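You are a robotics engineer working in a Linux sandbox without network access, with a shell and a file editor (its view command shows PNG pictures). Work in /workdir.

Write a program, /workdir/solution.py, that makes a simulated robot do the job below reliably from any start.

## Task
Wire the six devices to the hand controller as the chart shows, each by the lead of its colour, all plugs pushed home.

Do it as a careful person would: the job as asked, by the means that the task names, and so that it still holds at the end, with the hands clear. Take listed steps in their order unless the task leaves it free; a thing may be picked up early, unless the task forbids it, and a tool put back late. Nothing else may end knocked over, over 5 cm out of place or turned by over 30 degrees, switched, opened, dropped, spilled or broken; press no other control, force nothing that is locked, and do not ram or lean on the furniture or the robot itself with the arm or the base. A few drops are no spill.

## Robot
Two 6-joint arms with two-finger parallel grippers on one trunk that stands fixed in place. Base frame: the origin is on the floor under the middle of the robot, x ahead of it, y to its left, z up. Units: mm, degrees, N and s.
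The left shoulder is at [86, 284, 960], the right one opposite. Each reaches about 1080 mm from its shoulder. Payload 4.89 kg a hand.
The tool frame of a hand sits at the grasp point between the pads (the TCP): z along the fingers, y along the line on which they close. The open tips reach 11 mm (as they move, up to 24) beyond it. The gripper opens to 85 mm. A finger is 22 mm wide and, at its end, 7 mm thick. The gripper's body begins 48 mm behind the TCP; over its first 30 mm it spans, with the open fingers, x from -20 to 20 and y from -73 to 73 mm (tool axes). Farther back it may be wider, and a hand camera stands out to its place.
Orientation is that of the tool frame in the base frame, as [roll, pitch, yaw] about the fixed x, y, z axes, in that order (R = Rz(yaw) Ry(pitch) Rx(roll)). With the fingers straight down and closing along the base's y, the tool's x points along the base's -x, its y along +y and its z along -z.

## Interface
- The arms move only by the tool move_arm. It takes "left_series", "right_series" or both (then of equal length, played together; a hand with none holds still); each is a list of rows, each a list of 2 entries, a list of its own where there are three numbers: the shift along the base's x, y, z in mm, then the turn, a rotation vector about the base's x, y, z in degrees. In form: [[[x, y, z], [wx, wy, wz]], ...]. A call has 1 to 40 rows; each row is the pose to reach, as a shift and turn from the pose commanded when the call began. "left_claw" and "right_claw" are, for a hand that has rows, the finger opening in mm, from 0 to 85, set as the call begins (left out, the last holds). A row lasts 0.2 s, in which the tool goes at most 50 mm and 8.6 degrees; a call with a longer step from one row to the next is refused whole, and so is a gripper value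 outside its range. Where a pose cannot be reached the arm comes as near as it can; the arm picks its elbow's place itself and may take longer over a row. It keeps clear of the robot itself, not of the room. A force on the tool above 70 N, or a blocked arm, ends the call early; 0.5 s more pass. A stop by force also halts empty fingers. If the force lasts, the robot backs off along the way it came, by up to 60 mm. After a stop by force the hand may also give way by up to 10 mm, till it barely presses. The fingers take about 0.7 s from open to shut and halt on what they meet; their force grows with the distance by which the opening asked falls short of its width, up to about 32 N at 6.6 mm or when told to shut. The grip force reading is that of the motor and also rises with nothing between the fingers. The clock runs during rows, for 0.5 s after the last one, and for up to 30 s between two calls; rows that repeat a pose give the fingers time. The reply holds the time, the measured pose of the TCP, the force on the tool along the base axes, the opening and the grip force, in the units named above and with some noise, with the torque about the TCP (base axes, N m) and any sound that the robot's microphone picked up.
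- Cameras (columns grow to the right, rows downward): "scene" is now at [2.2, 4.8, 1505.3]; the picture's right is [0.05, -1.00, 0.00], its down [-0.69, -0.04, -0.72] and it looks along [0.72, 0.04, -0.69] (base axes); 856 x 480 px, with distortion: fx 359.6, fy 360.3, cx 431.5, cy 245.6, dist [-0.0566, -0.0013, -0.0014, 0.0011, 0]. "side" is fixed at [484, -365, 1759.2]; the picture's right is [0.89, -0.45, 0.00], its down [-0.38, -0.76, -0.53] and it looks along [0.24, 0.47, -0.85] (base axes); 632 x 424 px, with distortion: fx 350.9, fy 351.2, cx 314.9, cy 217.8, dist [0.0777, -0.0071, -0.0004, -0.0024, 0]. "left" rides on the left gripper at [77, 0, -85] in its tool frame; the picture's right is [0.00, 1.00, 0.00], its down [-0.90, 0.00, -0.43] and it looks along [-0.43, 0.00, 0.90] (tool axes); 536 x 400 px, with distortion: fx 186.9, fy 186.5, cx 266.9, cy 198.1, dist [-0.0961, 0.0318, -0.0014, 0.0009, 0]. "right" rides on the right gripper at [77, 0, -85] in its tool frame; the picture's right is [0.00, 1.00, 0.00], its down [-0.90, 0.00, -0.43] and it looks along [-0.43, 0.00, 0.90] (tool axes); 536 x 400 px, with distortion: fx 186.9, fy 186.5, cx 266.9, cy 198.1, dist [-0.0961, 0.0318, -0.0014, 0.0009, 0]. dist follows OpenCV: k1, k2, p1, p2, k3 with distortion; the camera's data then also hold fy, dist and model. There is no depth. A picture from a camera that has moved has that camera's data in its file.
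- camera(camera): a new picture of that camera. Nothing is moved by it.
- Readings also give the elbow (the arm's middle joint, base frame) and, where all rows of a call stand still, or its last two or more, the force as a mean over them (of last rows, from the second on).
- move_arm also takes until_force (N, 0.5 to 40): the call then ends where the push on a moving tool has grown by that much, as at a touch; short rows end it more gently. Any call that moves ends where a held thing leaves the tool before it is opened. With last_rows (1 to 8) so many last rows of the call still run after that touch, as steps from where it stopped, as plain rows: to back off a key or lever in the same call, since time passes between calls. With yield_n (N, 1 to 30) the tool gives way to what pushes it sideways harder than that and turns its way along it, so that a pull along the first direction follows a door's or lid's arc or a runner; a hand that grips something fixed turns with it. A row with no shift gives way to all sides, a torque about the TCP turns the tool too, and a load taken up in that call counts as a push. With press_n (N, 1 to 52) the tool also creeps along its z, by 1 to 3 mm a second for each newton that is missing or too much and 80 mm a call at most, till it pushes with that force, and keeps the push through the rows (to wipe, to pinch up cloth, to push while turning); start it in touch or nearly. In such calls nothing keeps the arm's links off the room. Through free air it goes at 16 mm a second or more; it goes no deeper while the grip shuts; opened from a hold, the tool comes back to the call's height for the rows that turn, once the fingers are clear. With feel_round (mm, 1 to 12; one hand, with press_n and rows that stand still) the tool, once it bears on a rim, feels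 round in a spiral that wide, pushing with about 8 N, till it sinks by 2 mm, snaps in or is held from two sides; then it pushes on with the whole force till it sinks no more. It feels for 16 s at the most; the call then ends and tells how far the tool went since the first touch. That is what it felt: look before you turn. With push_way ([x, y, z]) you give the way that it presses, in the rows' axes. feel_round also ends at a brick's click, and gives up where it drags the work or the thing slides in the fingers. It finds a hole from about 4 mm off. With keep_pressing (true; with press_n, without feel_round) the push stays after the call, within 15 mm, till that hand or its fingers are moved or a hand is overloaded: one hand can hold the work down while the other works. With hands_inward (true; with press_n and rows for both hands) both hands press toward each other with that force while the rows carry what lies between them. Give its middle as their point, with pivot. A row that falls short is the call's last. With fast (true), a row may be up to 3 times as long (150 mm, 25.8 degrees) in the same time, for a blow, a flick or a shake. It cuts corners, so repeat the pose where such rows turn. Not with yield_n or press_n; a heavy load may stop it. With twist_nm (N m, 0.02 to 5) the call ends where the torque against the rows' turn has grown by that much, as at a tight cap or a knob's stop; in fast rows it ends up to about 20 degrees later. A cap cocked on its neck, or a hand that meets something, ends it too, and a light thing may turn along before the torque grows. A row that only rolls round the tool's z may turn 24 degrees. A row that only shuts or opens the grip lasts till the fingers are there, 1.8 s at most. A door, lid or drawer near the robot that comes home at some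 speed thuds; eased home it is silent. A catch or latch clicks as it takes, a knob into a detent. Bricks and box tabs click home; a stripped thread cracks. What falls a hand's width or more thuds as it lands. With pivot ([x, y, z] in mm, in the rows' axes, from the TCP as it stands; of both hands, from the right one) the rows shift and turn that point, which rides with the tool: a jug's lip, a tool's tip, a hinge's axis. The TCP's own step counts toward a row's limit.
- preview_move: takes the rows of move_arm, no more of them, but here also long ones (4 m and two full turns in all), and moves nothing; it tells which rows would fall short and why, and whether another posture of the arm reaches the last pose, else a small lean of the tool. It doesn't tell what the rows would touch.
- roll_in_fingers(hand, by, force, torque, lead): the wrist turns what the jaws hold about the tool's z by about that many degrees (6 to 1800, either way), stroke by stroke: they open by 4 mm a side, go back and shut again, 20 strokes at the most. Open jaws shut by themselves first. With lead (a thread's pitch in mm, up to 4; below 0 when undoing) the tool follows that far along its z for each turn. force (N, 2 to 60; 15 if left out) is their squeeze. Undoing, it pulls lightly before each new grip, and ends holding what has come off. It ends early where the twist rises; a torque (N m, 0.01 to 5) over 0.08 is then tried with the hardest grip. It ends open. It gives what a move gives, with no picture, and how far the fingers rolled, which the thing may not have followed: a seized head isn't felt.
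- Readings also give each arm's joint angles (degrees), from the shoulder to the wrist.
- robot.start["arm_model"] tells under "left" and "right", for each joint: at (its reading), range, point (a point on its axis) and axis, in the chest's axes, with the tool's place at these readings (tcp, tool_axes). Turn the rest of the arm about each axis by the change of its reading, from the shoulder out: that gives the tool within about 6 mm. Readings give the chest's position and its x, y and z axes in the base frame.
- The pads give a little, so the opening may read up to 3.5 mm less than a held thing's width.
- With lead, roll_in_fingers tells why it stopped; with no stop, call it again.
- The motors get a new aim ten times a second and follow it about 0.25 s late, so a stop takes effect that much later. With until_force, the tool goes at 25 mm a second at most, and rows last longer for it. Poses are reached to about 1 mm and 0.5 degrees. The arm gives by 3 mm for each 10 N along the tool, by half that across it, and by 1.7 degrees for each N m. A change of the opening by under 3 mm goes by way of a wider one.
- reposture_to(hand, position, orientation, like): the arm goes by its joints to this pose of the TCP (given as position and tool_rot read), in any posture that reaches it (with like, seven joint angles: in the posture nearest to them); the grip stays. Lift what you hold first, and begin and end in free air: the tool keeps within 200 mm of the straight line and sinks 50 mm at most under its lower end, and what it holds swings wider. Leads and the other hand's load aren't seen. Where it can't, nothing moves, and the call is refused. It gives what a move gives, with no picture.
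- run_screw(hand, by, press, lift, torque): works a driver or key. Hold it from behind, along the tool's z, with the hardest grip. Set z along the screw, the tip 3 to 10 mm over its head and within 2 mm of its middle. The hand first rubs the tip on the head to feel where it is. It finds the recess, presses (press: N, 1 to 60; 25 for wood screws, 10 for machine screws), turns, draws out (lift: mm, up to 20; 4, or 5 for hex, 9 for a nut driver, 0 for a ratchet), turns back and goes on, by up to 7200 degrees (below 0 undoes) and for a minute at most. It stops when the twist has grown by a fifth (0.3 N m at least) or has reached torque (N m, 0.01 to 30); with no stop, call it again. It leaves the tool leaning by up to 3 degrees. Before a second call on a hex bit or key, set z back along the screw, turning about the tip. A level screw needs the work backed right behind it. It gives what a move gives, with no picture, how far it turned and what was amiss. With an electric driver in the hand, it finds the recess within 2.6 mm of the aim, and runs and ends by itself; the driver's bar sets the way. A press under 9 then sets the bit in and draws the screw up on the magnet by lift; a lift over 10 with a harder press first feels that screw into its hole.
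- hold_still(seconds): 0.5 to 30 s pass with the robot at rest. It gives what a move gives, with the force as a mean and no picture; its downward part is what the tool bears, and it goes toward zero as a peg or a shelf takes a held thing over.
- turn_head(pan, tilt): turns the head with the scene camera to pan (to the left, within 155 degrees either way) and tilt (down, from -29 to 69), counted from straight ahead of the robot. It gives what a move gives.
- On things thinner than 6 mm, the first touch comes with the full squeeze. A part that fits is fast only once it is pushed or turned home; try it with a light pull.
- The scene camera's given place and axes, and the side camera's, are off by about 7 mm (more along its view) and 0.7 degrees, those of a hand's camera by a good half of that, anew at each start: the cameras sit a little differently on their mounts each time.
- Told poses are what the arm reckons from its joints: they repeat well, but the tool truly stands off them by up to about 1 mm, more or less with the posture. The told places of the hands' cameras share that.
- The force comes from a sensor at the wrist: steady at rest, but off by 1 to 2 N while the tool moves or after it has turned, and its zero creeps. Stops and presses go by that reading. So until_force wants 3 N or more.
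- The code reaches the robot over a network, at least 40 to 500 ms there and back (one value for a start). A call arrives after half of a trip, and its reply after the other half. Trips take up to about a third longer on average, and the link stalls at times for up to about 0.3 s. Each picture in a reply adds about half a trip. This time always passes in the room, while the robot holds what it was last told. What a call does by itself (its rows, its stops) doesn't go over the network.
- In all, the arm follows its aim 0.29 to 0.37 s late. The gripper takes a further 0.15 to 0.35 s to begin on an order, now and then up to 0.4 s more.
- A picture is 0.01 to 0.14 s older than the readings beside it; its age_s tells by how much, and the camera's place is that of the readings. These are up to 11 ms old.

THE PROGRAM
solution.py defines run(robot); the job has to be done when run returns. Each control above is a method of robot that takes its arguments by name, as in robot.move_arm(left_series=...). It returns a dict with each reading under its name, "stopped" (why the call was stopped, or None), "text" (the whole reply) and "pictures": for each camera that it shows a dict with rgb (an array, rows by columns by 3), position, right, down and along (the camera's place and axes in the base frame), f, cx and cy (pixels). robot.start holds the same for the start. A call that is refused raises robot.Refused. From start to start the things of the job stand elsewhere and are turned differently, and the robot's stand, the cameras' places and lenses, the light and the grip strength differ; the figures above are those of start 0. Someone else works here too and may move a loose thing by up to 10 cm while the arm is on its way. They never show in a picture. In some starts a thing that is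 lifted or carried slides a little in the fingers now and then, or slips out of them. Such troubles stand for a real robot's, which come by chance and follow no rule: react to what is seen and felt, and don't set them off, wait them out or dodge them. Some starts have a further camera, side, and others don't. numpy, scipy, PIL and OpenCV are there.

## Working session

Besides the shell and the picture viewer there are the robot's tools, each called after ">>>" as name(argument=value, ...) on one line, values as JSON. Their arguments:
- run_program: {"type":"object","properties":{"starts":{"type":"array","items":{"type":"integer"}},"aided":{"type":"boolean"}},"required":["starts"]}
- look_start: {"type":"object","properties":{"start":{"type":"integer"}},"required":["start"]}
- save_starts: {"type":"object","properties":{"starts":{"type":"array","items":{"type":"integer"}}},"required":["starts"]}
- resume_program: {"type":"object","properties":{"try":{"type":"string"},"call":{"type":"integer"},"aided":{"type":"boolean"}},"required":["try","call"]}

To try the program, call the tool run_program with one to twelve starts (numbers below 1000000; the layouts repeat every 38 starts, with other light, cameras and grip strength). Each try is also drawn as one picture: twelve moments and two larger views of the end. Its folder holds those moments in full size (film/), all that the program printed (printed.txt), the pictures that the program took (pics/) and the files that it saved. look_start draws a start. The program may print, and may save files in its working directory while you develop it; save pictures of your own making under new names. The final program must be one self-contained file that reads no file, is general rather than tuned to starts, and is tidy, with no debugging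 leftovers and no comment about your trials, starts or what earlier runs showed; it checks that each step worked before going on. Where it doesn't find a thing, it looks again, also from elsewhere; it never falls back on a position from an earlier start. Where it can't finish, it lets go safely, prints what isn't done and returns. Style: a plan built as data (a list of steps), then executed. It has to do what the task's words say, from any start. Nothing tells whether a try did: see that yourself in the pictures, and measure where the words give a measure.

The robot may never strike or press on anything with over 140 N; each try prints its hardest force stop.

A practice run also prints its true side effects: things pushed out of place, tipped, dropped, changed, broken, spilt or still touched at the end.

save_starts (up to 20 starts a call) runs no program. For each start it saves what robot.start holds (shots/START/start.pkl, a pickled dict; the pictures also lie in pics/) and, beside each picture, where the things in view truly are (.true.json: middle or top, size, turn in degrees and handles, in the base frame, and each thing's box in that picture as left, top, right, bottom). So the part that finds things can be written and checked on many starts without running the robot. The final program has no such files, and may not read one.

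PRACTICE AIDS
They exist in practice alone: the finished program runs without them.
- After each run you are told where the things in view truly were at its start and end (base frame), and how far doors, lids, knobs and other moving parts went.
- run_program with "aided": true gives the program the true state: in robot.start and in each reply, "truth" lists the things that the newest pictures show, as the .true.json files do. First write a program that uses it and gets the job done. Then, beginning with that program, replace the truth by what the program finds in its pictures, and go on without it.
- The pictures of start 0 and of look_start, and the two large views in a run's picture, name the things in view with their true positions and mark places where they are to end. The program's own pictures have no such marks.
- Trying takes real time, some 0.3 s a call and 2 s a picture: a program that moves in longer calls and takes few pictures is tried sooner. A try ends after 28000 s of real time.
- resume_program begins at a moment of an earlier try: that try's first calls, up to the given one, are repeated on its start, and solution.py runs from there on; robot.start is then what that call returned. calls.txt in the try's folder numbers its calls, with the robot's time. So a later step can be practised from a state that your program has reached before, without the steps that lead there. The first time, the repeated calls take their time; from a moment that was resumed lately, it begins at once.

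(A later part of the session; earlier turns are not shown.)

View /workdir/tmp/a.png

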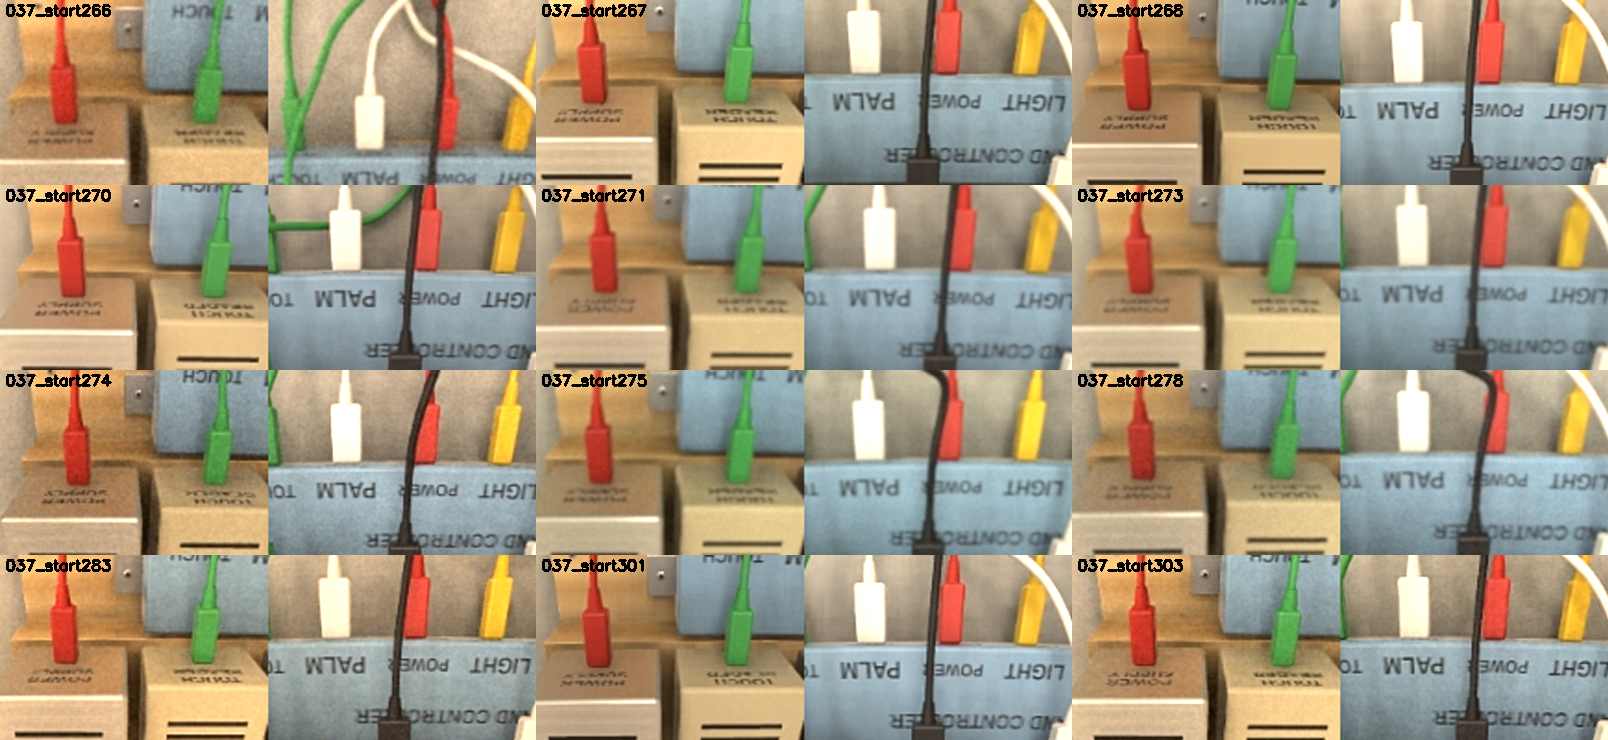

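View /workdir/tmp/b.png

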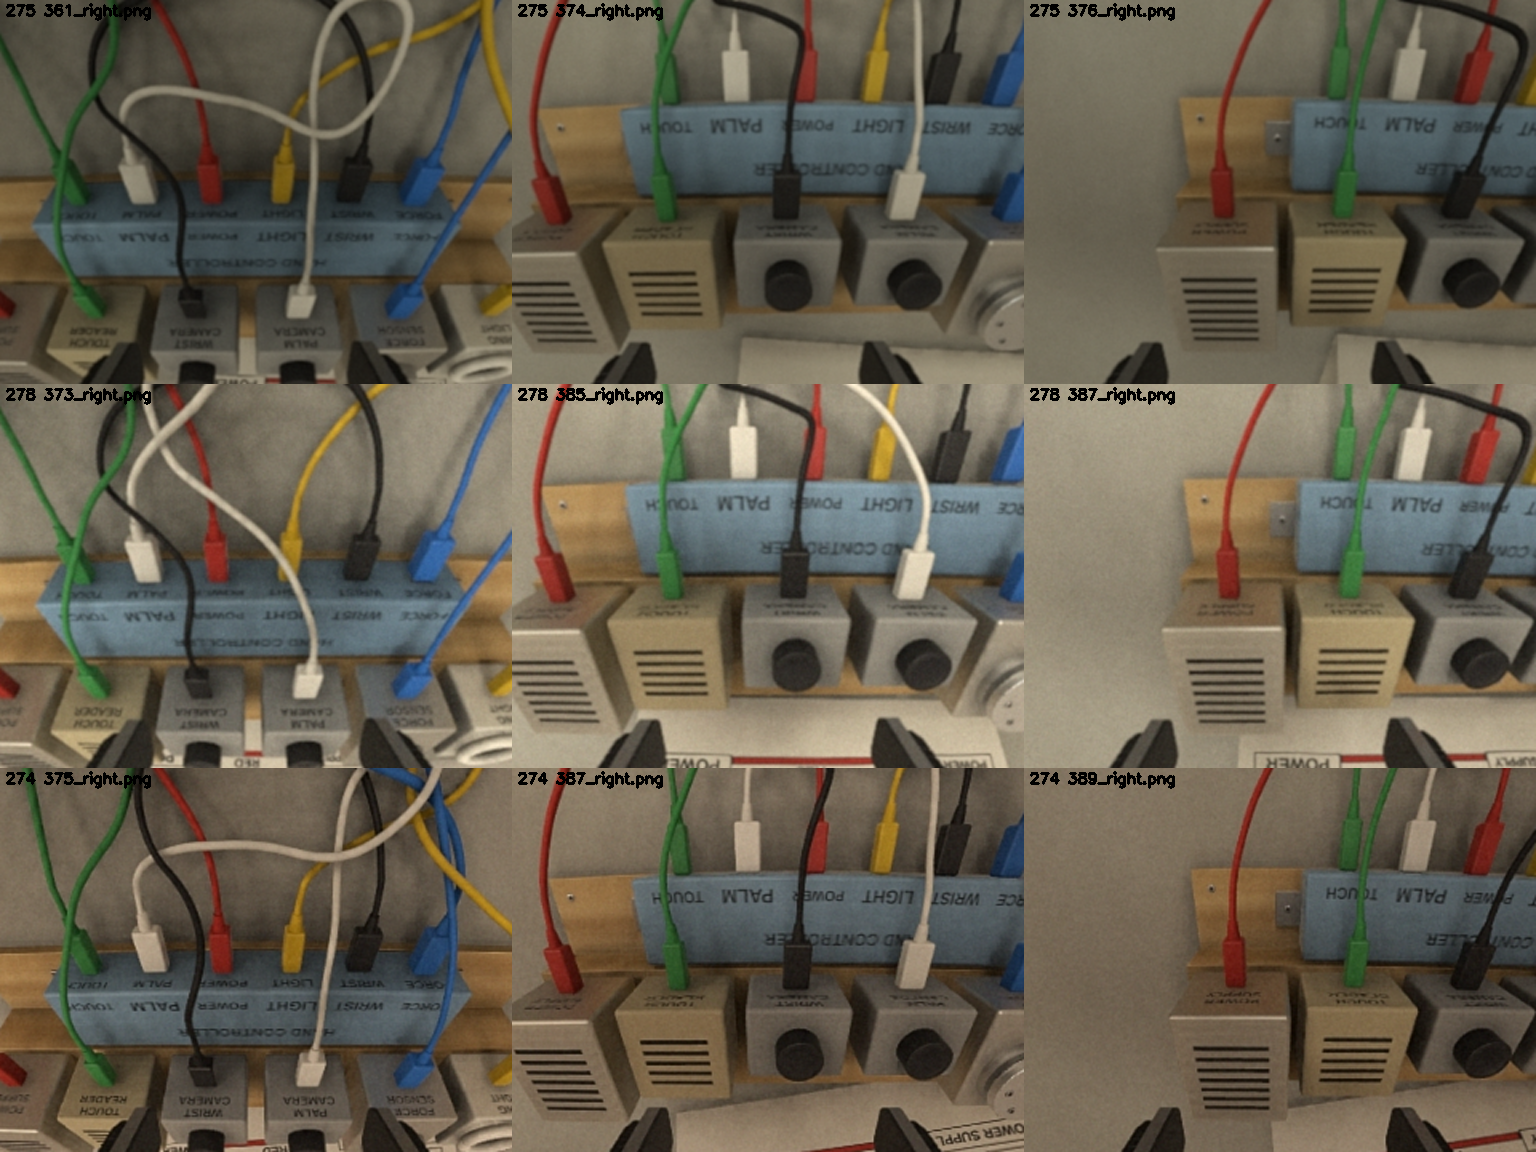

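>>> run_program(starts=[332,320,325,315,317,338,329,330,337,318,331,340], aided=false)

```text
start 332: the program ran to its end; ended at 939 s after 389 calls; force stops 0; side effects: none; picture: runs/038_start332/film.png
truly, at the start (base frame, mm): yellow lead middle [629.0, -375.0, 742.0]; yellow plug middle [713.0, -342.0, 746.0], turned -81.0 degrees; yellow plug middle [772.0, -366.0, 746.0], turned -81.0 degrees; blue lead middle [747.0, 238.0, 745.0]; blue plug middle [827.0, 186.0, 747.0], turned -109.0 degrees; blue plug middle [886.0, 215.0, 747.0], turned -111.0 degrees; white lead middle [644.0, 299.0, 742.0]; white plug middle [724.0, 336.0, 745.0], turned -52.0 degrees; white plug middle [747.0, 396.0, 745.0], turned -52.0 degrees; black lead middle [761.0, -399.0, 742.0]; black plug middle [845.0, -364.0, 745.0], turned -88.0 degrees; black plug middle [902.0, -396.0, 745.0], turned -88.0 degrees; green lead middle [816.0, 233.0, 742.0]; green plug middle [901.0, 268.0, 746.0], turned -54.0 degrees; green plug middle [924.0, 327.0, 746.0], turned -57.0 degrees; red lead middle [854.0, -478.0, 742.0]
truly, at the end (base frame, mm): yellow lead middle [716.0, 15.0, 779.0]; yellow plug middle [777.0, -77.0, 772.0], turned -90.0 degrees; yellow plug middle [841.0, 90.0, 825.0], turned -90.0 degrees; blue lead middle [723.0, 42.0, 767.0]; blue plug middle [840.0, 13.0, 825.0], turned -90.0 degrees; blue plug middle [776.0, 14.0, 773.0], turned -90.0 degrees; white lead middle [721.0, -125.0, 772.0]; white plug middle [838.0, -63.0, 825.0], turned -90.0 degrees; white plug middle [774.0, -169.0, 772.0], turned -90.0 degrees; black lead middle [703.0, -107.0, 772.0]; black plug middle [774.0, -31.0, 772.0], turned -90.0 degrees; black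 plug middle [838.0, -138.0, 825.0], turned -90.0 degrees; green lead middle [706.0, -188.0, 773.0]; green plug middle [777.0, -215.0, 772.0], turned -90.0 degrees; green plug middle [841.0, -214.0, 825.0], turned -90.0 degrees; red lead middle [706.0, -215.0, 772.0]
RING LIGHT: the plug did not go home in RING LIGHT
All twelve plugs are home.

start 320: the program ran to its end; ended at 942 s after 357 calls; force stops 0; side effects: none; picture: runs/038_start320/film.png
truly, at the start (base frame, mm): yellow lead middle [856.0, -366.0, 744.0]; yellow plug middle [936.0, -315.0, 746.0], turned -89.0 degrees; yellow plug middle [992.0, -348.0, 746.0], turned -89.0 degrees; blue lead middle [670.0, 143.0, 742.0]; blue plug middle [758.0, 162.0, 747.0], turned -65.0 degrees; blue plug middle [793.0, 215.0, 747.0], turned -65.0 degrees; white lead middle [716.0, 467.0, 742.0]; white plug middle [794.0, 427.0, 745.0], turned -104.0 degrees; white plug middle [856.0, 447.0, 745.0], turned -104.0 degrees; black lead middle [676.0, -279.0, 742.0]; black plug middle [763.0, -291.0, 745.0], turned -111.0 degrees; black plug middle [802.0, -343.0, 745.0], turned -111.0 degrees; green lead middle [859.0, 330.0, 742.0]; green plug middle [947.0, 307.0, 746.0], turned -92.0 degrees; green plug middle [1003.0, 339.0, 746.0], turned -92.0 degrees; red lead middle [919.0, -424.0, 742.0]
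truly, at the end (base frame, mm): yellow lead middle [765.0, 65.0, 784.0]; yellow plug middle [827.0, -27.0, 772.0], turned -90.0 degrees; yellow plug middle [891.0, 140.0, 825.0], turned -90.0 degrees; blue lead middle [752.0, 76.0, 772.0]; blue plug middle [827.0, 65.0, 772.0], turned -90.0 degrees; blue plug middle [891.0, 64.0, 825.0], turned -90.0 degrees; white lead middle [772.0, -66.0, 774.0]; white plug middle [888.0, -13.0, 825.0], turned -90.0 degrees; white plug middle [824.0, -119.0, 772.0], turned -90.0 degrees; black lead middle [751.0, -46.0, 775.0]; black plug middle [824.0, 19.0, 772.0], turned -90.0 degrees; black plug middle [888.0, -88.0, 825.0], turned -90.0 degrees; green lead middle [756.0, -136.0, 773.0]; green plug middle [827.0, -165.0, 772.0], turned -90.0 degrees; green plug middle [891.0, -164.0, 825.0], turned -90.0 degrees; red lead middle [757.0, -168.0, 772.0]
the red lead to POWER SUPPLY: something is in the way of the fingers at the red plug
All twelve plugs are home.

start 325: the program ran to its end; ended at 885 s after 359 calls; force stops 0; side effects: none; picture: runs/038_start325/film.png
truly, at the start (base frame, mm): yellow lead middle [874.0, -423.0, 742.0]; yellow plug middle [956.0, -381.0, 746.0], turned -123.0 degrees; yellow plug middle [984.0, -440.0, 746.0], turned -123.0 degrees; blue lead middle [724.0, 113.0, 743.0]; blue plug middle [806.0, 148.0, 747.0], turned -54.0 degrees; blue plug middle [831.0, 208.0, 747.0], turned -54.0 degrees; white lead middle [683.0, 328.0, 742.0]; white plug middle [771.0, 340.0, 745.0], turned -70.0 degrees; white plug middle [810.0, 391.0, 745.0], turned -70.0 degrees; black lead middle [735.0, -352.0, 742.0]; black plug middle [824.0, -350.0, 745.0], turned -102.0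 degrees; black plug middle [870.0, -394.0, 745.0], turned -102.0 degrees; green lead middle [883.0, 317.0, 742.0]; green plug middle [969.0, 289.0, 746.0], turned -96.0 degrees; green plug middle [1027.0, 317.0, 746.0], turned -96.0 degrees; red lead middle [725.0, -555.0, 742.0]
truly, at the end (base frame, mm): yellow lead middle [813.0, -24.0, 792.0]; yellow plug middle [891.0, 90.0, 825.0], turned -90.0 degrees; yellow plug middle [827.0, -77.0, 772.0], turned -90.0 degrees; blue lead middle [753.0, 34.0, 771.0]; blue plug middle [827.0, 14.0, 772.0], turned -90.0 degrees; blue plug middle [891.0, 13.0, 825.0], turned -90.0 degrees; white lead middle [781.0, -72.0, 781.0]; white plug middle [888.0, -63.0, 825.0], turned -90.0 degrees; white plug middle [824.0, -169.0, 772.0], turned -90.0 degrees; black lead middle [762.0, -113.0, 776.0]; black plug middle [888.0, -138.0, 825.0], turned -90.0 degrees; black plug middle [824.0, -31.0, 772.0], turned -90.0 degrees; green lead middle [754.0, -190.0, 773.0]; green plug middle [827.0, -215.0, 772.0], turned -90.0 degrees; green plug middle [891.0, -214.0, 825.0], turned -90.0 degrees; red lead middle [757.0, -214.0, 772.0]
All twelve plugs are home.

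start 315: the program ran to its end; ended at 813 s after 337 calls; force stops 0; side effects: none; picture: runs/038_start315/film.png
truly, at the start (base frame, mm): yellow lead middle [864.0, -561.0, 742.0]; yellow plug middle [928.0, -497.0, 746.0], turned -58.0 degrees; yellow plug middle [992.0, -496.0, 746.0], turned -58.0 degrees; blue lead middle [821.0, 190.0, 743.0]; blue plug middle [908.0, 212.0, 747.0], turned -63.0 degrees; blue plug middle [942.0, 268.0, 747.0], turned -63.0 degrees; white lead middle [633.0, 316.0, 742.0]; white plug middle [719.0, 334.0, 745.0], turned -66.0 degrees; white plug middle [755.0, 387.0, 745.0], turned -66.0 degrees; black lead middle [780.0, -444.0, 742.0]; black plug middle [864.0, -417.0, 745.0], turned -85.0 degrees; black plug middle [921.0, -446.0, 745.0], turned -85.0 degrees; green lead middle [677.0, 263.0, 742.0]; green plug middle [767.0, 258.0, 746.0], turned -81.0 degrees; green plug middle [816.0, 300.0, 746.0], turned -81.0 degrees; red lead middle [615.0, -550.0, 741.0]
truly, at the end (base frame, mm): yellow lead middle [719.0, 14.0, 777.0]; yellow plug middle [777.0, -77.0, 772.0], turned -90.0 degrees; yellow plug middle [841.0, 90.0, 825.0], turned -90.0 degrees; blue lead middle [704.0, 37.0, 772.0]; blue plug middle [776.0, 15.0, 772.0], turned -90.0 degrees; blue plug middle [841.0, 14.0, 825.0], turned -90.0 degrees; white lead middle [722.0, -115.0, 775.0]; white plug middle [838.0, -63.0, 825.0], turned -90.0 degrees; white plug middle [774.0, -169.0, 772.0], turned -90.0 degrees; black lead middle [701.0, -97.0, 774.0]; black plug middle [774.0, -31.0, 772.0], turned -90.0 degrees; black plug middle [838.0, -138.0, 825.0], turned -90.0 degrees; green lead middle [706.0, -187.0, 773.0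]; green plug middle [777.0, -215.0, 772.0], turned -90.0 degrees; green plug middle [841.0, -214.0, 825.0], turned -90.0 degrees; red lead middle [707.0, -219.0, 774.0]
All twelve plugs are home.

start 317: the program ran to its end; ended at 881 s after 354 calls; force stops 0; side effects: none; picture: runs/038_start317/film.png
truly, at the start (base frame, mm): yellow lead middle [704.0, -489.0, 742.0]; yellow plug middle [789.0, -461.0, 746.0], turned -84.0 degrees; yellow plug middle [848.0, -489.0, 746.0], turned -84.0 degrees; blue lead middle [702.0, 95.0, 742.0]; blue plug middle [791.0, 111.0, 747.0], turned -67.0 degrees; blue plug middle [828.0, 164.0, 747.0], turned -67.0 degrees; white lead middle [718.0, 411.0, 742.0]; white plug middle [798.0, 373.0, 745.0], turned -103.0 degrees; white plug middle [859.0, 393.0, 745.0], turned -103.0 degrees; black lead middle [838.0, -421.0, 742.0]; black plug middle [923.0, -399.0, 745.0], turned -89.0 degrees; black plug middle [979.0, -432.0, 745.0], turned -89.0 degrees; green lead middle [821.0, 307.0, 742.0]; green plug middle [910.0, 288.0, 746.0], turned -90.0 degrees; green plug middle [964.0, 323.0, 746.0], turned -90.0 degrees; red lead middle [736.0, -608.0, 742.0]
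truly, at the end (base frame, mm): yellow lead middle [768.0, 14.0, 778.0]; yellow plug middle [827.0, -77.0, 772.0], turned -90.0 degrees; yellow plug middle [891.0, 90.0, 825.0], turned -90.0 degrees; blue lead middle [754.0, 38.0, 773.0]; blue plug middle [827.0, 14.0, 772.0], turned -90.0 degrees; blue plug middle [890.0, 13.0, 825.0], turned -90.0 degrees; white lead middle [774.0, -113.0, 777.0]; white plug middle [888.0, -63.0, 825.0], turned -90.0 degrees; white plug middle [824.0, -169.0, 772.0], turned -90.0 degrees; black lead middle [760.0, -107.0, 781.0]; black plug middle [888.0, -138.0, 825.0], turned -90.0 degrees; black plug middle [824.0, -31.0, 772.0], turned -90.0 degrees; green lead middle [759.0, -186.0, 769.0]; green plug middle [827.0, -215.0, 772.0], turned -90.0 degrees; green plug middle [891.0, -214.0, 825.0], turned -90.0 degrees; red lead middle [756.0, -216.0, 775.0]
the green lead to TOUCH READER: something is in the way of the fingers at the green plug
All twelve plugs are home.

start 338: the program ran to its end; ended at 1009 s after 381 calls; force stops 0; side effects: none; picture: runs/038_start338/film.png
truly, at the start (base frame, mm): yellow lead middle [679.0, -317.0, 742.0]; yellow plug middle [767.0, -298.0, 746.0], turned -91.0 degrees; yellow plug middle [822.0, -333.0, 746.0], turned -91.0 degrees; blue lead middle [680.0, 382.0, 743.0]; blue plug middle [757.0, 336.0, 747.0], turned -108.0 degrees; blue plug middle [820.0, 351.0, 747.0], turned -108.0 degrees; white lead middle [768.0, 506.0, 744.0]; white plug middle [857.0, 505.0, 746.0], turned -75.0 degrees; white plug middle [902.0, 552.0, 745.0], turned -81.0 degrees; black lead middle [631.0, -195.0, 742.0]; black plug middle [719.0, -195.0, 745.0], turned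 -103.0 degrees; black plug middle [765.0, -240.0, 745.0], turned -103.0 degrees; green lead middle [786.0, 482.0, 744.0]; green plug middle [851.0, 422.0, 746.0], turned -120.0 degrees; green plug middle [918.0, 423.0, 746.0], turned -115.0 degrees; red lead middle [682.0, -387.0, 742.0]
truly, at the end (base frame, mm): yellow lead middle [719.0, 163.0, 777.0]; yellow plug middle [777.0, 73.0, 772.0], turned -90.0 degrees; yellow plug middle [841.0, 240.0, 825.0], turned -90.0 degrees; blue lead middle [704.0, 186.0, 772.0]; blue plug middle [777.0, 165.0, 772.0], turned -90.0 degrees; blue plug middle [841.0, 164.0, 825.0], turned -90.0 degrees; white lead middle [722.0, 35.0, 775.0]; white plug middle [839.0, 88.0, 825.0], turned -90.0 degrees; white plug middle [774.0, -19.0, 772.0], turned -90.0 degrees; black lead middle [701.0, 54.0, 774.0]; black plug middle [775.0, 119.0, 772.0], turned -90.0 degrees; black plug middle [838.0, 12.0, 825.0], turned -90.0 degrees; green lead middle [707.0, -37.0, 770.0]; green plug middle [777.0, -65.0, 772.0], turned -90.0 degrees; green plug middle [841.0, -64.0, 825.0], turned -90.0 degrees; red lead middle [706.0, -65.0, 776.0]
RING LIGHT: the plug did not go home in RING LIGHT
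All twelve plugs are home.

start 329: the program ran to its end; ended at 788 s after 332 calls; force stops 0; side effects: none; picture: runs/038_start329/film.png
truly, at the start (base frame, mm): yellow lead middle [810.0, -431.0, 745.0]; yellow plug middle [900.0, -418.0, 746.0], turned -93.0 degrees; yellow plug middle [951.0, -454.0, 746.0], turned -90.0 degrees; blue lead middle [797.0, 232.0, 743.0]; blue plug middle [887.0, 227.0, 747.0], turned -81.0 degrees; blue plug middle [936.0, 269.0, 747.0], turned -81.0 degrees; white lead middle [666.0, 423.0, 742.0]; white plug middle [754.0, 416.0, 745.0], turned -82.0 degrees; white plug middle [804.0, 457.0, 745.0], turned -82.0 degrees; black lead middle [813.0, -404.0, 743.0]; black plug middle [885.0, -358.0, 745.0], turned -78.0 degrees; black plug middle [954.0, -374.0, 745.0], turned -71.0 degrees; green lead middle [763.0, 300.0, 742.0]; green plug middle [852.0, 316.0, 746.0], turned -67.0 degrees; green plug middle [889.0, 369.0, 746.0], turned -67.0 degrees; red lead middle [803.0, -501.0, 742.0]
truly, at the end (base frame, mm): yellow lead middle [717.0, 64.0, 778.0]; yellow plug middle [777.0, -27.0, 772.0], turned -90.0 degrees; yellow plug middle [841.0, 140.0, 825.0], turned -90.0 degrees; blue lead middle [716.0, 81.0, 772.0]; blue plug middle [841.0, 63.0, 825.0], turned -90.0 degrees; blue plug middle [777.0, 64.0, 772.0], turned -90.0 degrees; white lead middle [721.0, -66.0, 775.0]; white plug middle [838.0, -13.0, 825.0], turned -90.0 degrees; white plug middle [774.0, -120.0, 772.0], turned -90.0 degrees; black lead middle [701.0, -47.0, 774.0]; black plug middle [775.0, 19.0, 772.0], turned -90.0 degrees; black plug middle [838.0, -88.0, 825.0], turned -90.0 degrees; green lead middle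 [704.0, -143.0, 771.0]; green plug middle [777.0, -165.0, 772.0], turned -90.0 degrees; green plug middle [841.0, -164.0, 825.0], turned -90.0 degrees; red lead middle [707.0, -163.0, 775.0]
All twelve plugs are home.

start 330: the program ran to its end; ended at 1032 s after 360 calls; force stops 0; side effects: none; picture: runs/038_start330/film.png
truly, at the start (base frame, mm): yellow lead middle [831.0, -491.0, 742.0]; yellow plug middle [918.0, -467.0, 746.0], turned -87.0 degrees; yellow plug middle [974.0, -498.0, 746.0], turned -87.0 degrees; blue lead middle [735.0, 233.0, 744.0]; blue plug middle [816.0, 195.0, 747.0], turned -104.0 degrees; blue plug middle [874.0, 205.0, 747.0], turned -106.0 degrees; white lead middle [771.0, 408.0, 742.0]; white plug middle [837.0, 349.0, 745.0], turned -118.0 degrees; white plug middle [901.0, 353.0, 745.0], turned -118.0 degrees; black lead middle [743.0, -406.0, 742.0]; black plug middle [820.0, -364.0, 745.0], turned -74.0 degrees; black plug middle [882.0, -382.0, 745.0], turned -74.0 degrees; green lead middle [835.0, 263.0, 742.0]; green plug middle [925.0, 257.0, 746.0], turned -81.0 degrees; green plug middle [975.0, 300.0, 746.0], turned -80.0 degrees; red lead middle [708.0, -606.0, 742.0]
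truly, at the end (base frame, mm): yellow lead middle [709.0, 16.0, 783.0]; yellow plug middle [777.0, -77.0, 772.0], turned -90.0 degrees; yellow plug middle [841.0, 90.0, 825.0], turned -106.0 degrees; blue lead middle [704.0, 38.0, 773.0]; blue plug middle [776.0, 14.0, 772.0], turned -90.0 degrees; blue plug middle [841.0, 13.0, 825.0], turned -90.0 degrees; white lead middle [722.0, -114.0, 774.0]; white plug middle [838.0, -63.0, 825.0], turned -90.0 degrees; white plug middle [774.0, -170.0, 772.0], turned -90.0 degrees; black lead middle [701.0, -95.0, 774.0]; black plug middle [774.0, -31.0, 772.0], turned -90.0 degrees; black plug middle [838.0, -138.0, 825.0], turned -90.0 degrees; green lead middle [706.0, -186.0, 773.0]; green plug middle [777.0, -215.0, 772.0], turned -90.0 degrees; green plug middle [841.0, -214.0, 825.0], turned -90.0 degrees; red lead middle [707.0, -218.0, 772.0]
POWER SUPPLY: the plug did not go home in POWER SUPPLY
All twelve plugs are home.

start 337: the program ran to its end; ended at 841 s after 338 calls; force stops 0; side effects: none; picture: runs/038_start337/film.png
truly, at the start (base frame, mm): yellow lead middle [766.0, -467.0, 742.0]; yellow plug middle [853.0, -428.0, 746.0], turned -76.0 degrees; yellow plug middle [905.0, -447.0, 746.0], turned -78.0 degrees; blue lead middle [600.0, 230.0, 740.0]; blue plug middle [689.0, 216.0, 747.0], turned -86.0 degrees; blue plug middle [741.0, 254.0, 747.0], turned -86.0 degrees; white lead middle [631.0, 457.0, 742.0]; white plug middle [701.0, 403.0, 745.0], turned -115.0 degrees; white plug middle [765.0, 411.0, 745.0], turned -115.0 degrees; black lead middle [751.0, -394.0, 742.0]; black plug middle [832.0, -360.0, 745.0], turned -80.0 degrees; black plug middle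 [893.0, -384.0, 745.0], turned -80.0 degrees; green lead middle [697.0, 372.0, 742.0]; green plug middle [786.0, 354.0, 746.0], turned -89.0 degrees; green plug middle [840.0, 389.0, 746.0], turned -89.0 degrees; red lead middle [826.0, -505.0, 744.0]
truly, at the end (base frame, mm): yellow lead middle [721.0, 64.0, 777.0]; yellow plug middle [777.0, -27.0, 772.0], turned -90.0 degrees; yellow plug middle [841.0, 140.0, 825.0], turned -90.0 degrees; blue lead middle [704.0, 88.0, 772.0]; blue plug middle [776.0, 65.0, 772.0], turned -90.0 degrees; blue plug middle [841.0, 63.0, 825.0], turned -90.0 degrees; white lead middle [722.0, -66.0, 775.0]; white plug middle [838.0, -13.0, 825.0], turned -90.0 degrees; white plug middle [774.0, -119.0, 772.0], turned -90.0 degrees; black lead middle [701.0, -47.0, 774.0]; black plug middle [774.0, 19.0, 772.0], turned -90.0 degrees; black plug middle [838.0, -88.0, 825.0], turned -90.0 degrees; green lead middle [705.0, -138.0, 773.0]; green plug middle [777.0, -165.0, 772.0], turned -90.0 degrees; green plug middle [841.0, -164.0, 825.0], turned -90.0 degrees; red lead middle [706.0, -167.0, 773.0]
All twelve plugs are home.

start 318: the program ran to its end; ended at 842 s after 338 calls; force stops 0; side effects: none; picture: runs/038_start318/film.png
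truly, at the start (base frame, mm): yellow lead middle [706.0, -555.0, 743.0]; yellow plug middle [782.0, -508.0, 746.0], turned -71.0 degrees; yellow plug middle [848.0, -525.0, 746.0], turned -76.0 degrees; blue lead middle [806.0, 184.0, 743.0]; blue plug middle [885.0, 142.0, 747.0], turned -106.0 degrees; blue plug middle [947.0, 159.0, 747.0], turned -106.0 degrees; white lead middle [875.0, 349.0, 742.0]; white plug middle [941.0, 291.0, 745.0], turned -119.0 degrees; white plug middle [1006.0, 294.0, 745.0], turned -119.0 degrees; black lead middle [782.0, -500.0, 742.0]; black plug middle [848.0, -448.0, 745.0], turned -71.0 degrees; black plug middle [921.0, -458.0, 745.0], turned -66.0 degrees; green lead middle [677.0, 296.0, 742.0]; green plug middle [748.0, 240.0, 746.0], turned -116.0 degrees; green plug middle [812.0, 247.0, 746.0], turned -116.0 degrees; red lead middle [854.0, -579.0, 742.0]
truly, at the end (base frame, mm): yellow lead middle [719.0, -37.0, 776.0]; yellow plug middle [777.0, -127.0, 772.0], turned -90.0 degrees; yellow plug middle [841.0, 40.0, 825.0], turned -90.0 degrees; blue lead middle [704.0, -13.0, 772.0]; blue plug middle [777.0, -35.0, 772.0], turned -90.0 degrees; blue plug middle [840.0, -36.0, 825.0], turned -90.0 degrees; white lead middle [721.0, -166.0, 774.0]; white plug middle [838.0, -112.0, 825.0], turned -90.0 degrees; white plug middle [774.0, -219.0, 771.0], turned -90.0 degrees; black lead middle [701.0, -146.0, 774.0]; black plug middle [774.0, -81.0, 771.0], turned -90.0 degrees; black plug middle [838.0, -188.0, 826.0], turned -90.0 degrees; green lead middle [705.0, -243.0, 770.0]; green plug middle [777.0, -265.0, 772.0], turned -90.0 degrees; green plug middle [841.0, -264.0, 825.0], turned -90.0 degrees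; red lead middle [707.0, -262.0, 774.0]
All twelve plugs are home.

start 331: the program ran to its end; ended at 799 s after 329 calls; force stops 0; side effects: none; picture: runs/038_start331/film.png
truly, at the start (base frame, mm): yellow lead middle [835.0, -449.0, 742.0]; yellow plug middle [931.0, -436.0, 746.0], turned -122.0 degrees; yellow plug middle [959.0, -494.0, 746.0], turned -122.0 degrees; blue lead middle [732.0, 161.0, 743.0]; blue plug middle [820.0, 144.0, 747.0], turned -88.0 degrees; blue plug middle [875.0, 180.0, 747.0], turned -88.0 degrees; white lead middle [850.0, 367.0, 742.0]; white plug middle [911.0, 304.0, 745.0], turned -123.0 degrees; white plug middle [976.0, 302.0, 745.0], turned -123.0 degrees; black lead middle [630.0, -437.0, 742.0]; black plug middle [709.0, -398.0, 745.0], turned -77.0 degrees; black plug middle [770.0, -419.0, 745.0], turned -77.0 degrees; green lead middle [692.0, 270.0, 742.0]; green plug middle [771.0, 225.0, 746.0], turned -107.0 degrees; green plug middle [834.0, 242.0, 746.0], turned -107.0 degrees; red lead middle [663.0, -628.0, 742.0]
truly, at the end (base frame, mm): yellow lead middle [745.0, -71.0, 787.0]; yellow plug middle [841.0, 40.0, 825.0], turned -90.0 degrees; yellow plug middle [777.0, -127.0, 772.0], turned -90.0 degrees; blue lead middle [707.0, -11.0, 769.0]; blue plug middle [776.0, -36.0, 772.0], turned -90.0 degrees; blue plug middle [840.0, -37.0, 825.0], turned -90.0 degrees; white lead middle [725.0, -133.0, 785.0]; white plug middle [838.0, -113.0, 825.0], turned -90.0 degrees; white plug middle [774.0, -220.0, 772.0], turned -90.0 degrees; black lead middle [701.0, -142.0, 776.0]; black plug middle [774.0, -81.0, 772.0], turned -90.0 degrees; black plug middle [838.0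, -188.0, 826.0], turned -90.0 degrees; green lead middle [709.0, -234.0, 769.0]; green plug middle [777.0, -265.0, 772.0], turned -90.0 degrees; green plug middle [841.0, -264.0, 825.0], turned -90.0 degrees; red lead middle [706.0, -265.0, 775.0]
All twelve plugs are home.

start 340: the program ran to its end; ended at 1218 s after 445 calls; force stops 0; side effects: none; picture: runs/038_start340/film.png
truly, at the start (base frame, mm): yellow lead middle [835.0, -402.0, 742.0]; yellow plug middle [924.0, -387.0, 746.0], turned -93.0 degrees; yellow plug middle [977.0, -425.0, 746.0], turned -93.0 degrees; blue lead middle [888.0, 352.0, 743.0]; blue plug middle [970.0, 314.0, 747.0], turned -103.0 degrees; blue plug middle [1031.0, 335.0, 747.0], turned -103.0 degrees; white lead middle [771.0, 438.0, 742.0]; white plug middle [858.0, 426.0, 745.0], turned -85.0 degrees; white plug middle [910.0, 465.0, 745.0], turned -85.0 degrees; black lead middle [678.0, -325.0, 742.0]; black plug middle [751.0, -275.0, 745.0], turned -68.0 degrees; black plug middle [814.0, -286.0, 745.0], turned -68.0 degrees; green lead middle [833.0, 398.0, 743.0]; green plug middle [920.0, 377.0, 746.0], turned -95.0 degrees; green plug middle [978.0, 407.0, 746.0], turned -95.0 degrees; red lead middle [790.0, -467.0, 742.0]
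truly, at the end (base frame, mm): yellow lead middle [767.0, 114.0, 778.0]; yellow plug middle [827.0, 23.0, 772.0], turned -90.0 degrees; yellow plug middle [891.0, 190.0, 825.0], turned -90.0 degrees; blue lead middle [754.0, 137.0, 772.0]; blue plug middle [827.0, 115.0, 772.0], turned -90.0 degrees; blue plug middle [891.0, 114.0, 825.0], turned -90.0 degrees; white lead middle [752.0, -2.0, 775.0]; white plug middle [824.0, -69.0, 772.0], turned -90.0 degrees; white plug middle [888.0, 38.0, 826.0], turned -90.0 degrees; black lead middle [751.0, 5.0, 775.0]; black plug middle [825.0, 69.0, 772.0], turned -90.0 degrees; black plug middle [888.0, -38.0, 826.0], turned -90.0 degrees; green lead middle [753.0, -102.0, 771.0]; green plug middle [827.0, -115.0, 772.0], turned -90.0 degrees; green plug middle [891.0, -114.0, 825.0], turned -90.0 degrees; red lead middle [755.0, -114.0, 776.0]
the blue lead to FORCE SENSOR: the grip on the blue plug reads 17.1 mm
the white lead to PALM: the white plug is not where it was seen
the white lead to PALM: the white plug is not where it was seen
the white lead to PALM: the white plug is not where it was seen
the white lead to PALM: neither the white plug nor its cable can be gripped
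All twelve plugs are home.
```

```bash
cd /workdir && cat tmp/red.py && python tmp/red.py '038_*' && ls -la solution.py && wc -l solution.py
```

```text
"""red.py GLOB: the two red plugs (and neighbours) in each try's last top views, enlarged"""
import sys,glob,json,cv2,numpy as np
rows=[]
for run in sorted(glob.glob('runs/'+sys.argv[1])):
    fs=sorted(glob.glob(run+'/pics/*_right.png'),key=lambda f:int(f.split('/')[-1].split('_')[0]))[-2:]
    fs=sorted(fs,key=lambda f:json.load(open(f[:-4]+'.json'))['position'][1])
    a=cv2.imread(fs[0])[95:195,200:345]; b=cv2.imread(fs[1])[35:135,215:360]
    im=cv2.resize(np.hstack([a,b]),None,fx=1.85,fy=1.85,interpolation=cv2.INTER_CUBIC)
    im=np.clip(im*(150/np.median(im)),0,255).astype(np.uint8)
    cv2.putText(im,run[5:],(5,15),0,.5,(0,0,0),2); rows.append(im)
n=len(rows); rows+=[rows[0]*0]*3
cv2.imwrite('tmp/a.png',np.vstack([np.hstack(rows[i:i+3]) for i in range(0,n,3)]))
-rw-r--r-- 1 agent agent 64902 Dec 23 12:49 solution.py
1377 solution.py
```

View /workdir/tmp/a.png

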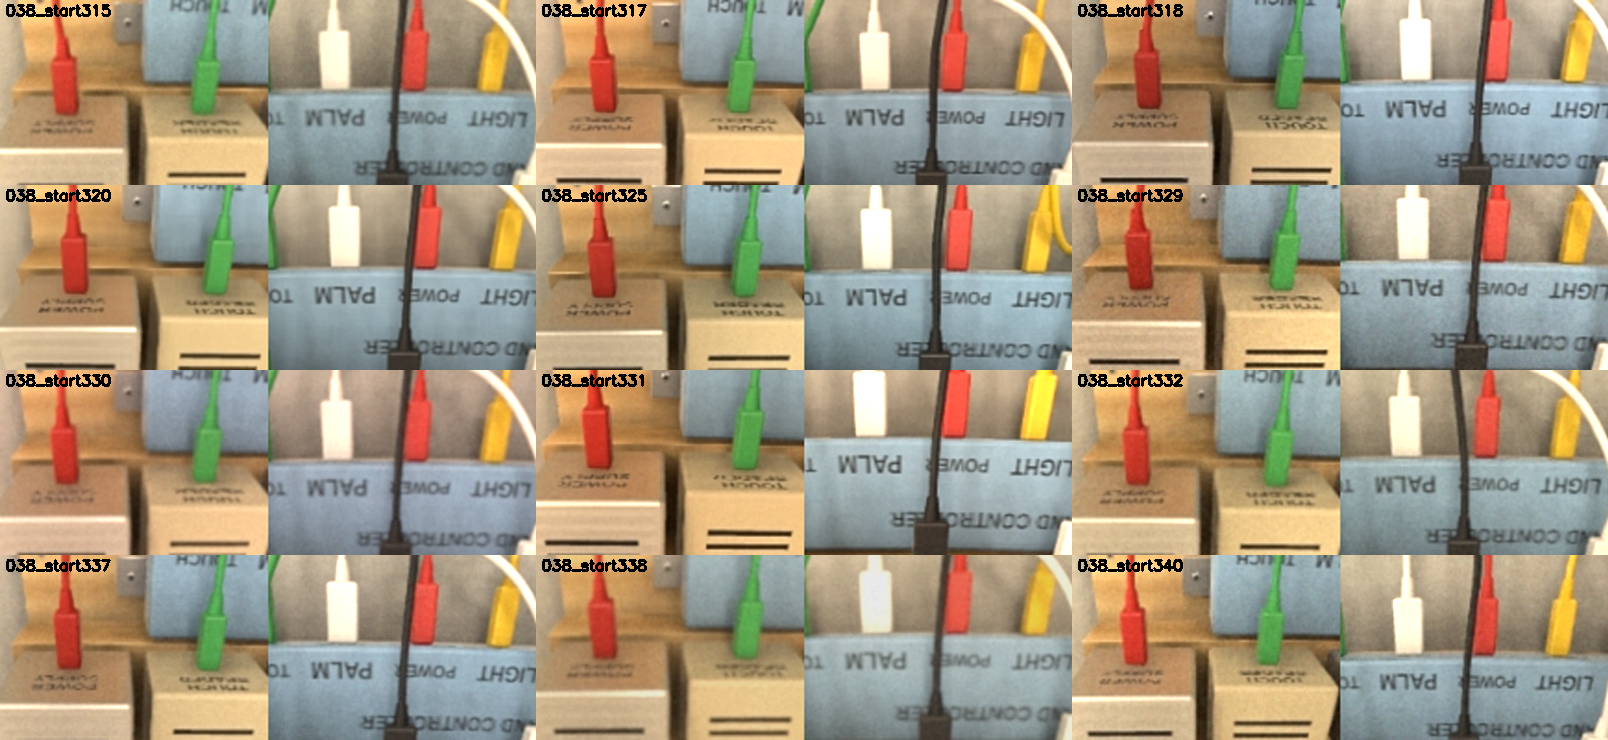

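```bash
cd /workdir && ls runs/038_start340 && cat runs/038_start340/printed.txt
```

```text
calls.txt
film
film.png
pics
printed.txt
solution.py
the blue lead to FORCE SENSOR: the grip on the blue plug reads 17.1 mm
the white lead to PALM: the white plug is not where it was seen
the white lead to PALM: the white plug is not where it was seen
the white lead to PALM: the white plug is not where it was seen
the white lead to PALM: neither the white plug nor its cable can be gripped
All twelve plugs are home.
```

```bash
cd /workdir && for d in runs/037_* runs/038_*; do cmp -s solution.py $d/solution.py && echo -n "same " || echo -n "DIFF($d) "; done; echo; grep -nE "open\(|imread|imwrite|pickle|np\.load|np\.save|truth|TODO|DEBUG" solution.py; grep -nE "^(import|from) " solution.py; echo; for d in runs/037_* runs/038_*; do echo "== $d"; cat $d/printed.txt; done
```

```text
same same same same same same same same same same same same same same same same same same same same same same same same 
7:import contextlib
8:import functools
9:import itertools
10:import re
11:from dataclasses import dataclass, replace
13:import cv2
14:import numpy as np
15:from scipy.optimize import least_squares, minimize
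16:from scipy.spatial.transform import Rotation

== runs/037_start266
All twelve plugs are home.
== runs/037_start267
All twelve plugs are home.
== runs/037_start268
All twelve plugs are home.
== runs/037_start270
All twelve plugs are home.
== runs/037_start271
the blue lead to FORCE SENSOR: something is in the way of the fingers at the blue plug
All twelve plugs are home.
== runs/037_start273
All twelve plugs are home.
== runs/037_start274
the white lead to PALM: the left hand was stopped: stopped in row 11 (left hand): the held thing left the tool; the commanded pose is now the measured one
All twelve plugs are home.
== runs/037_start275
All twelve plugs are home.
== runs/037_start278
All twelve plugs are home.
== runs/037_start283
All twelve plugs are home.
== runs/037_start301
All twelve plugs are home.
== runs/037_start303
RING LIGHT: the plug did not go home in RING LIGHT
All twelve plugs are home.
== runs/038_start315
All twelve plugs are home.
== runs/038_start317
the green lead to TOUCH READER: something is in the way of the fingers at the green plug
All twelve plugs are home.
== runs/038_start318
All twelve plugs are home.
== runs/038_start320
the red lead to POWER SUPPLY: something is in the way of the fingers at the red plug
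All twelve plugs are home.
== runs/038_start325
All twelve plugs are home.
== runs/038_start329
All twelve plugs are home.
== runs/038_start330
POWER SUPPLY: the plug did not go home in POWER SUPPLY
All twelve plugs are home.
== runs/038_start331
All twelve plugs are home.
== runs/038_start332
RING LIGHT: the plug did not go home in RING LIGHT
All twelve plugs are home.
== runs/038_start337
All twelve plugs are home.
== runs/038_start338
RING LIGHT: the plug did not go home in RING LIGHT
All twelve plugs are home.
== runs/038_start340
the blue lead to FORCE SENSOR: the grip on the blue plug reads 17.1 mm
the white lead to PALM: the white plug is not where it was seen
the white lead to PALM: the white plug is not where it was seen
the white lead to PALM: the white plug is not where it was seen
the white lead to PALM: neither the white plug nor its cable can be gripped
All twelve plugs are home.
```

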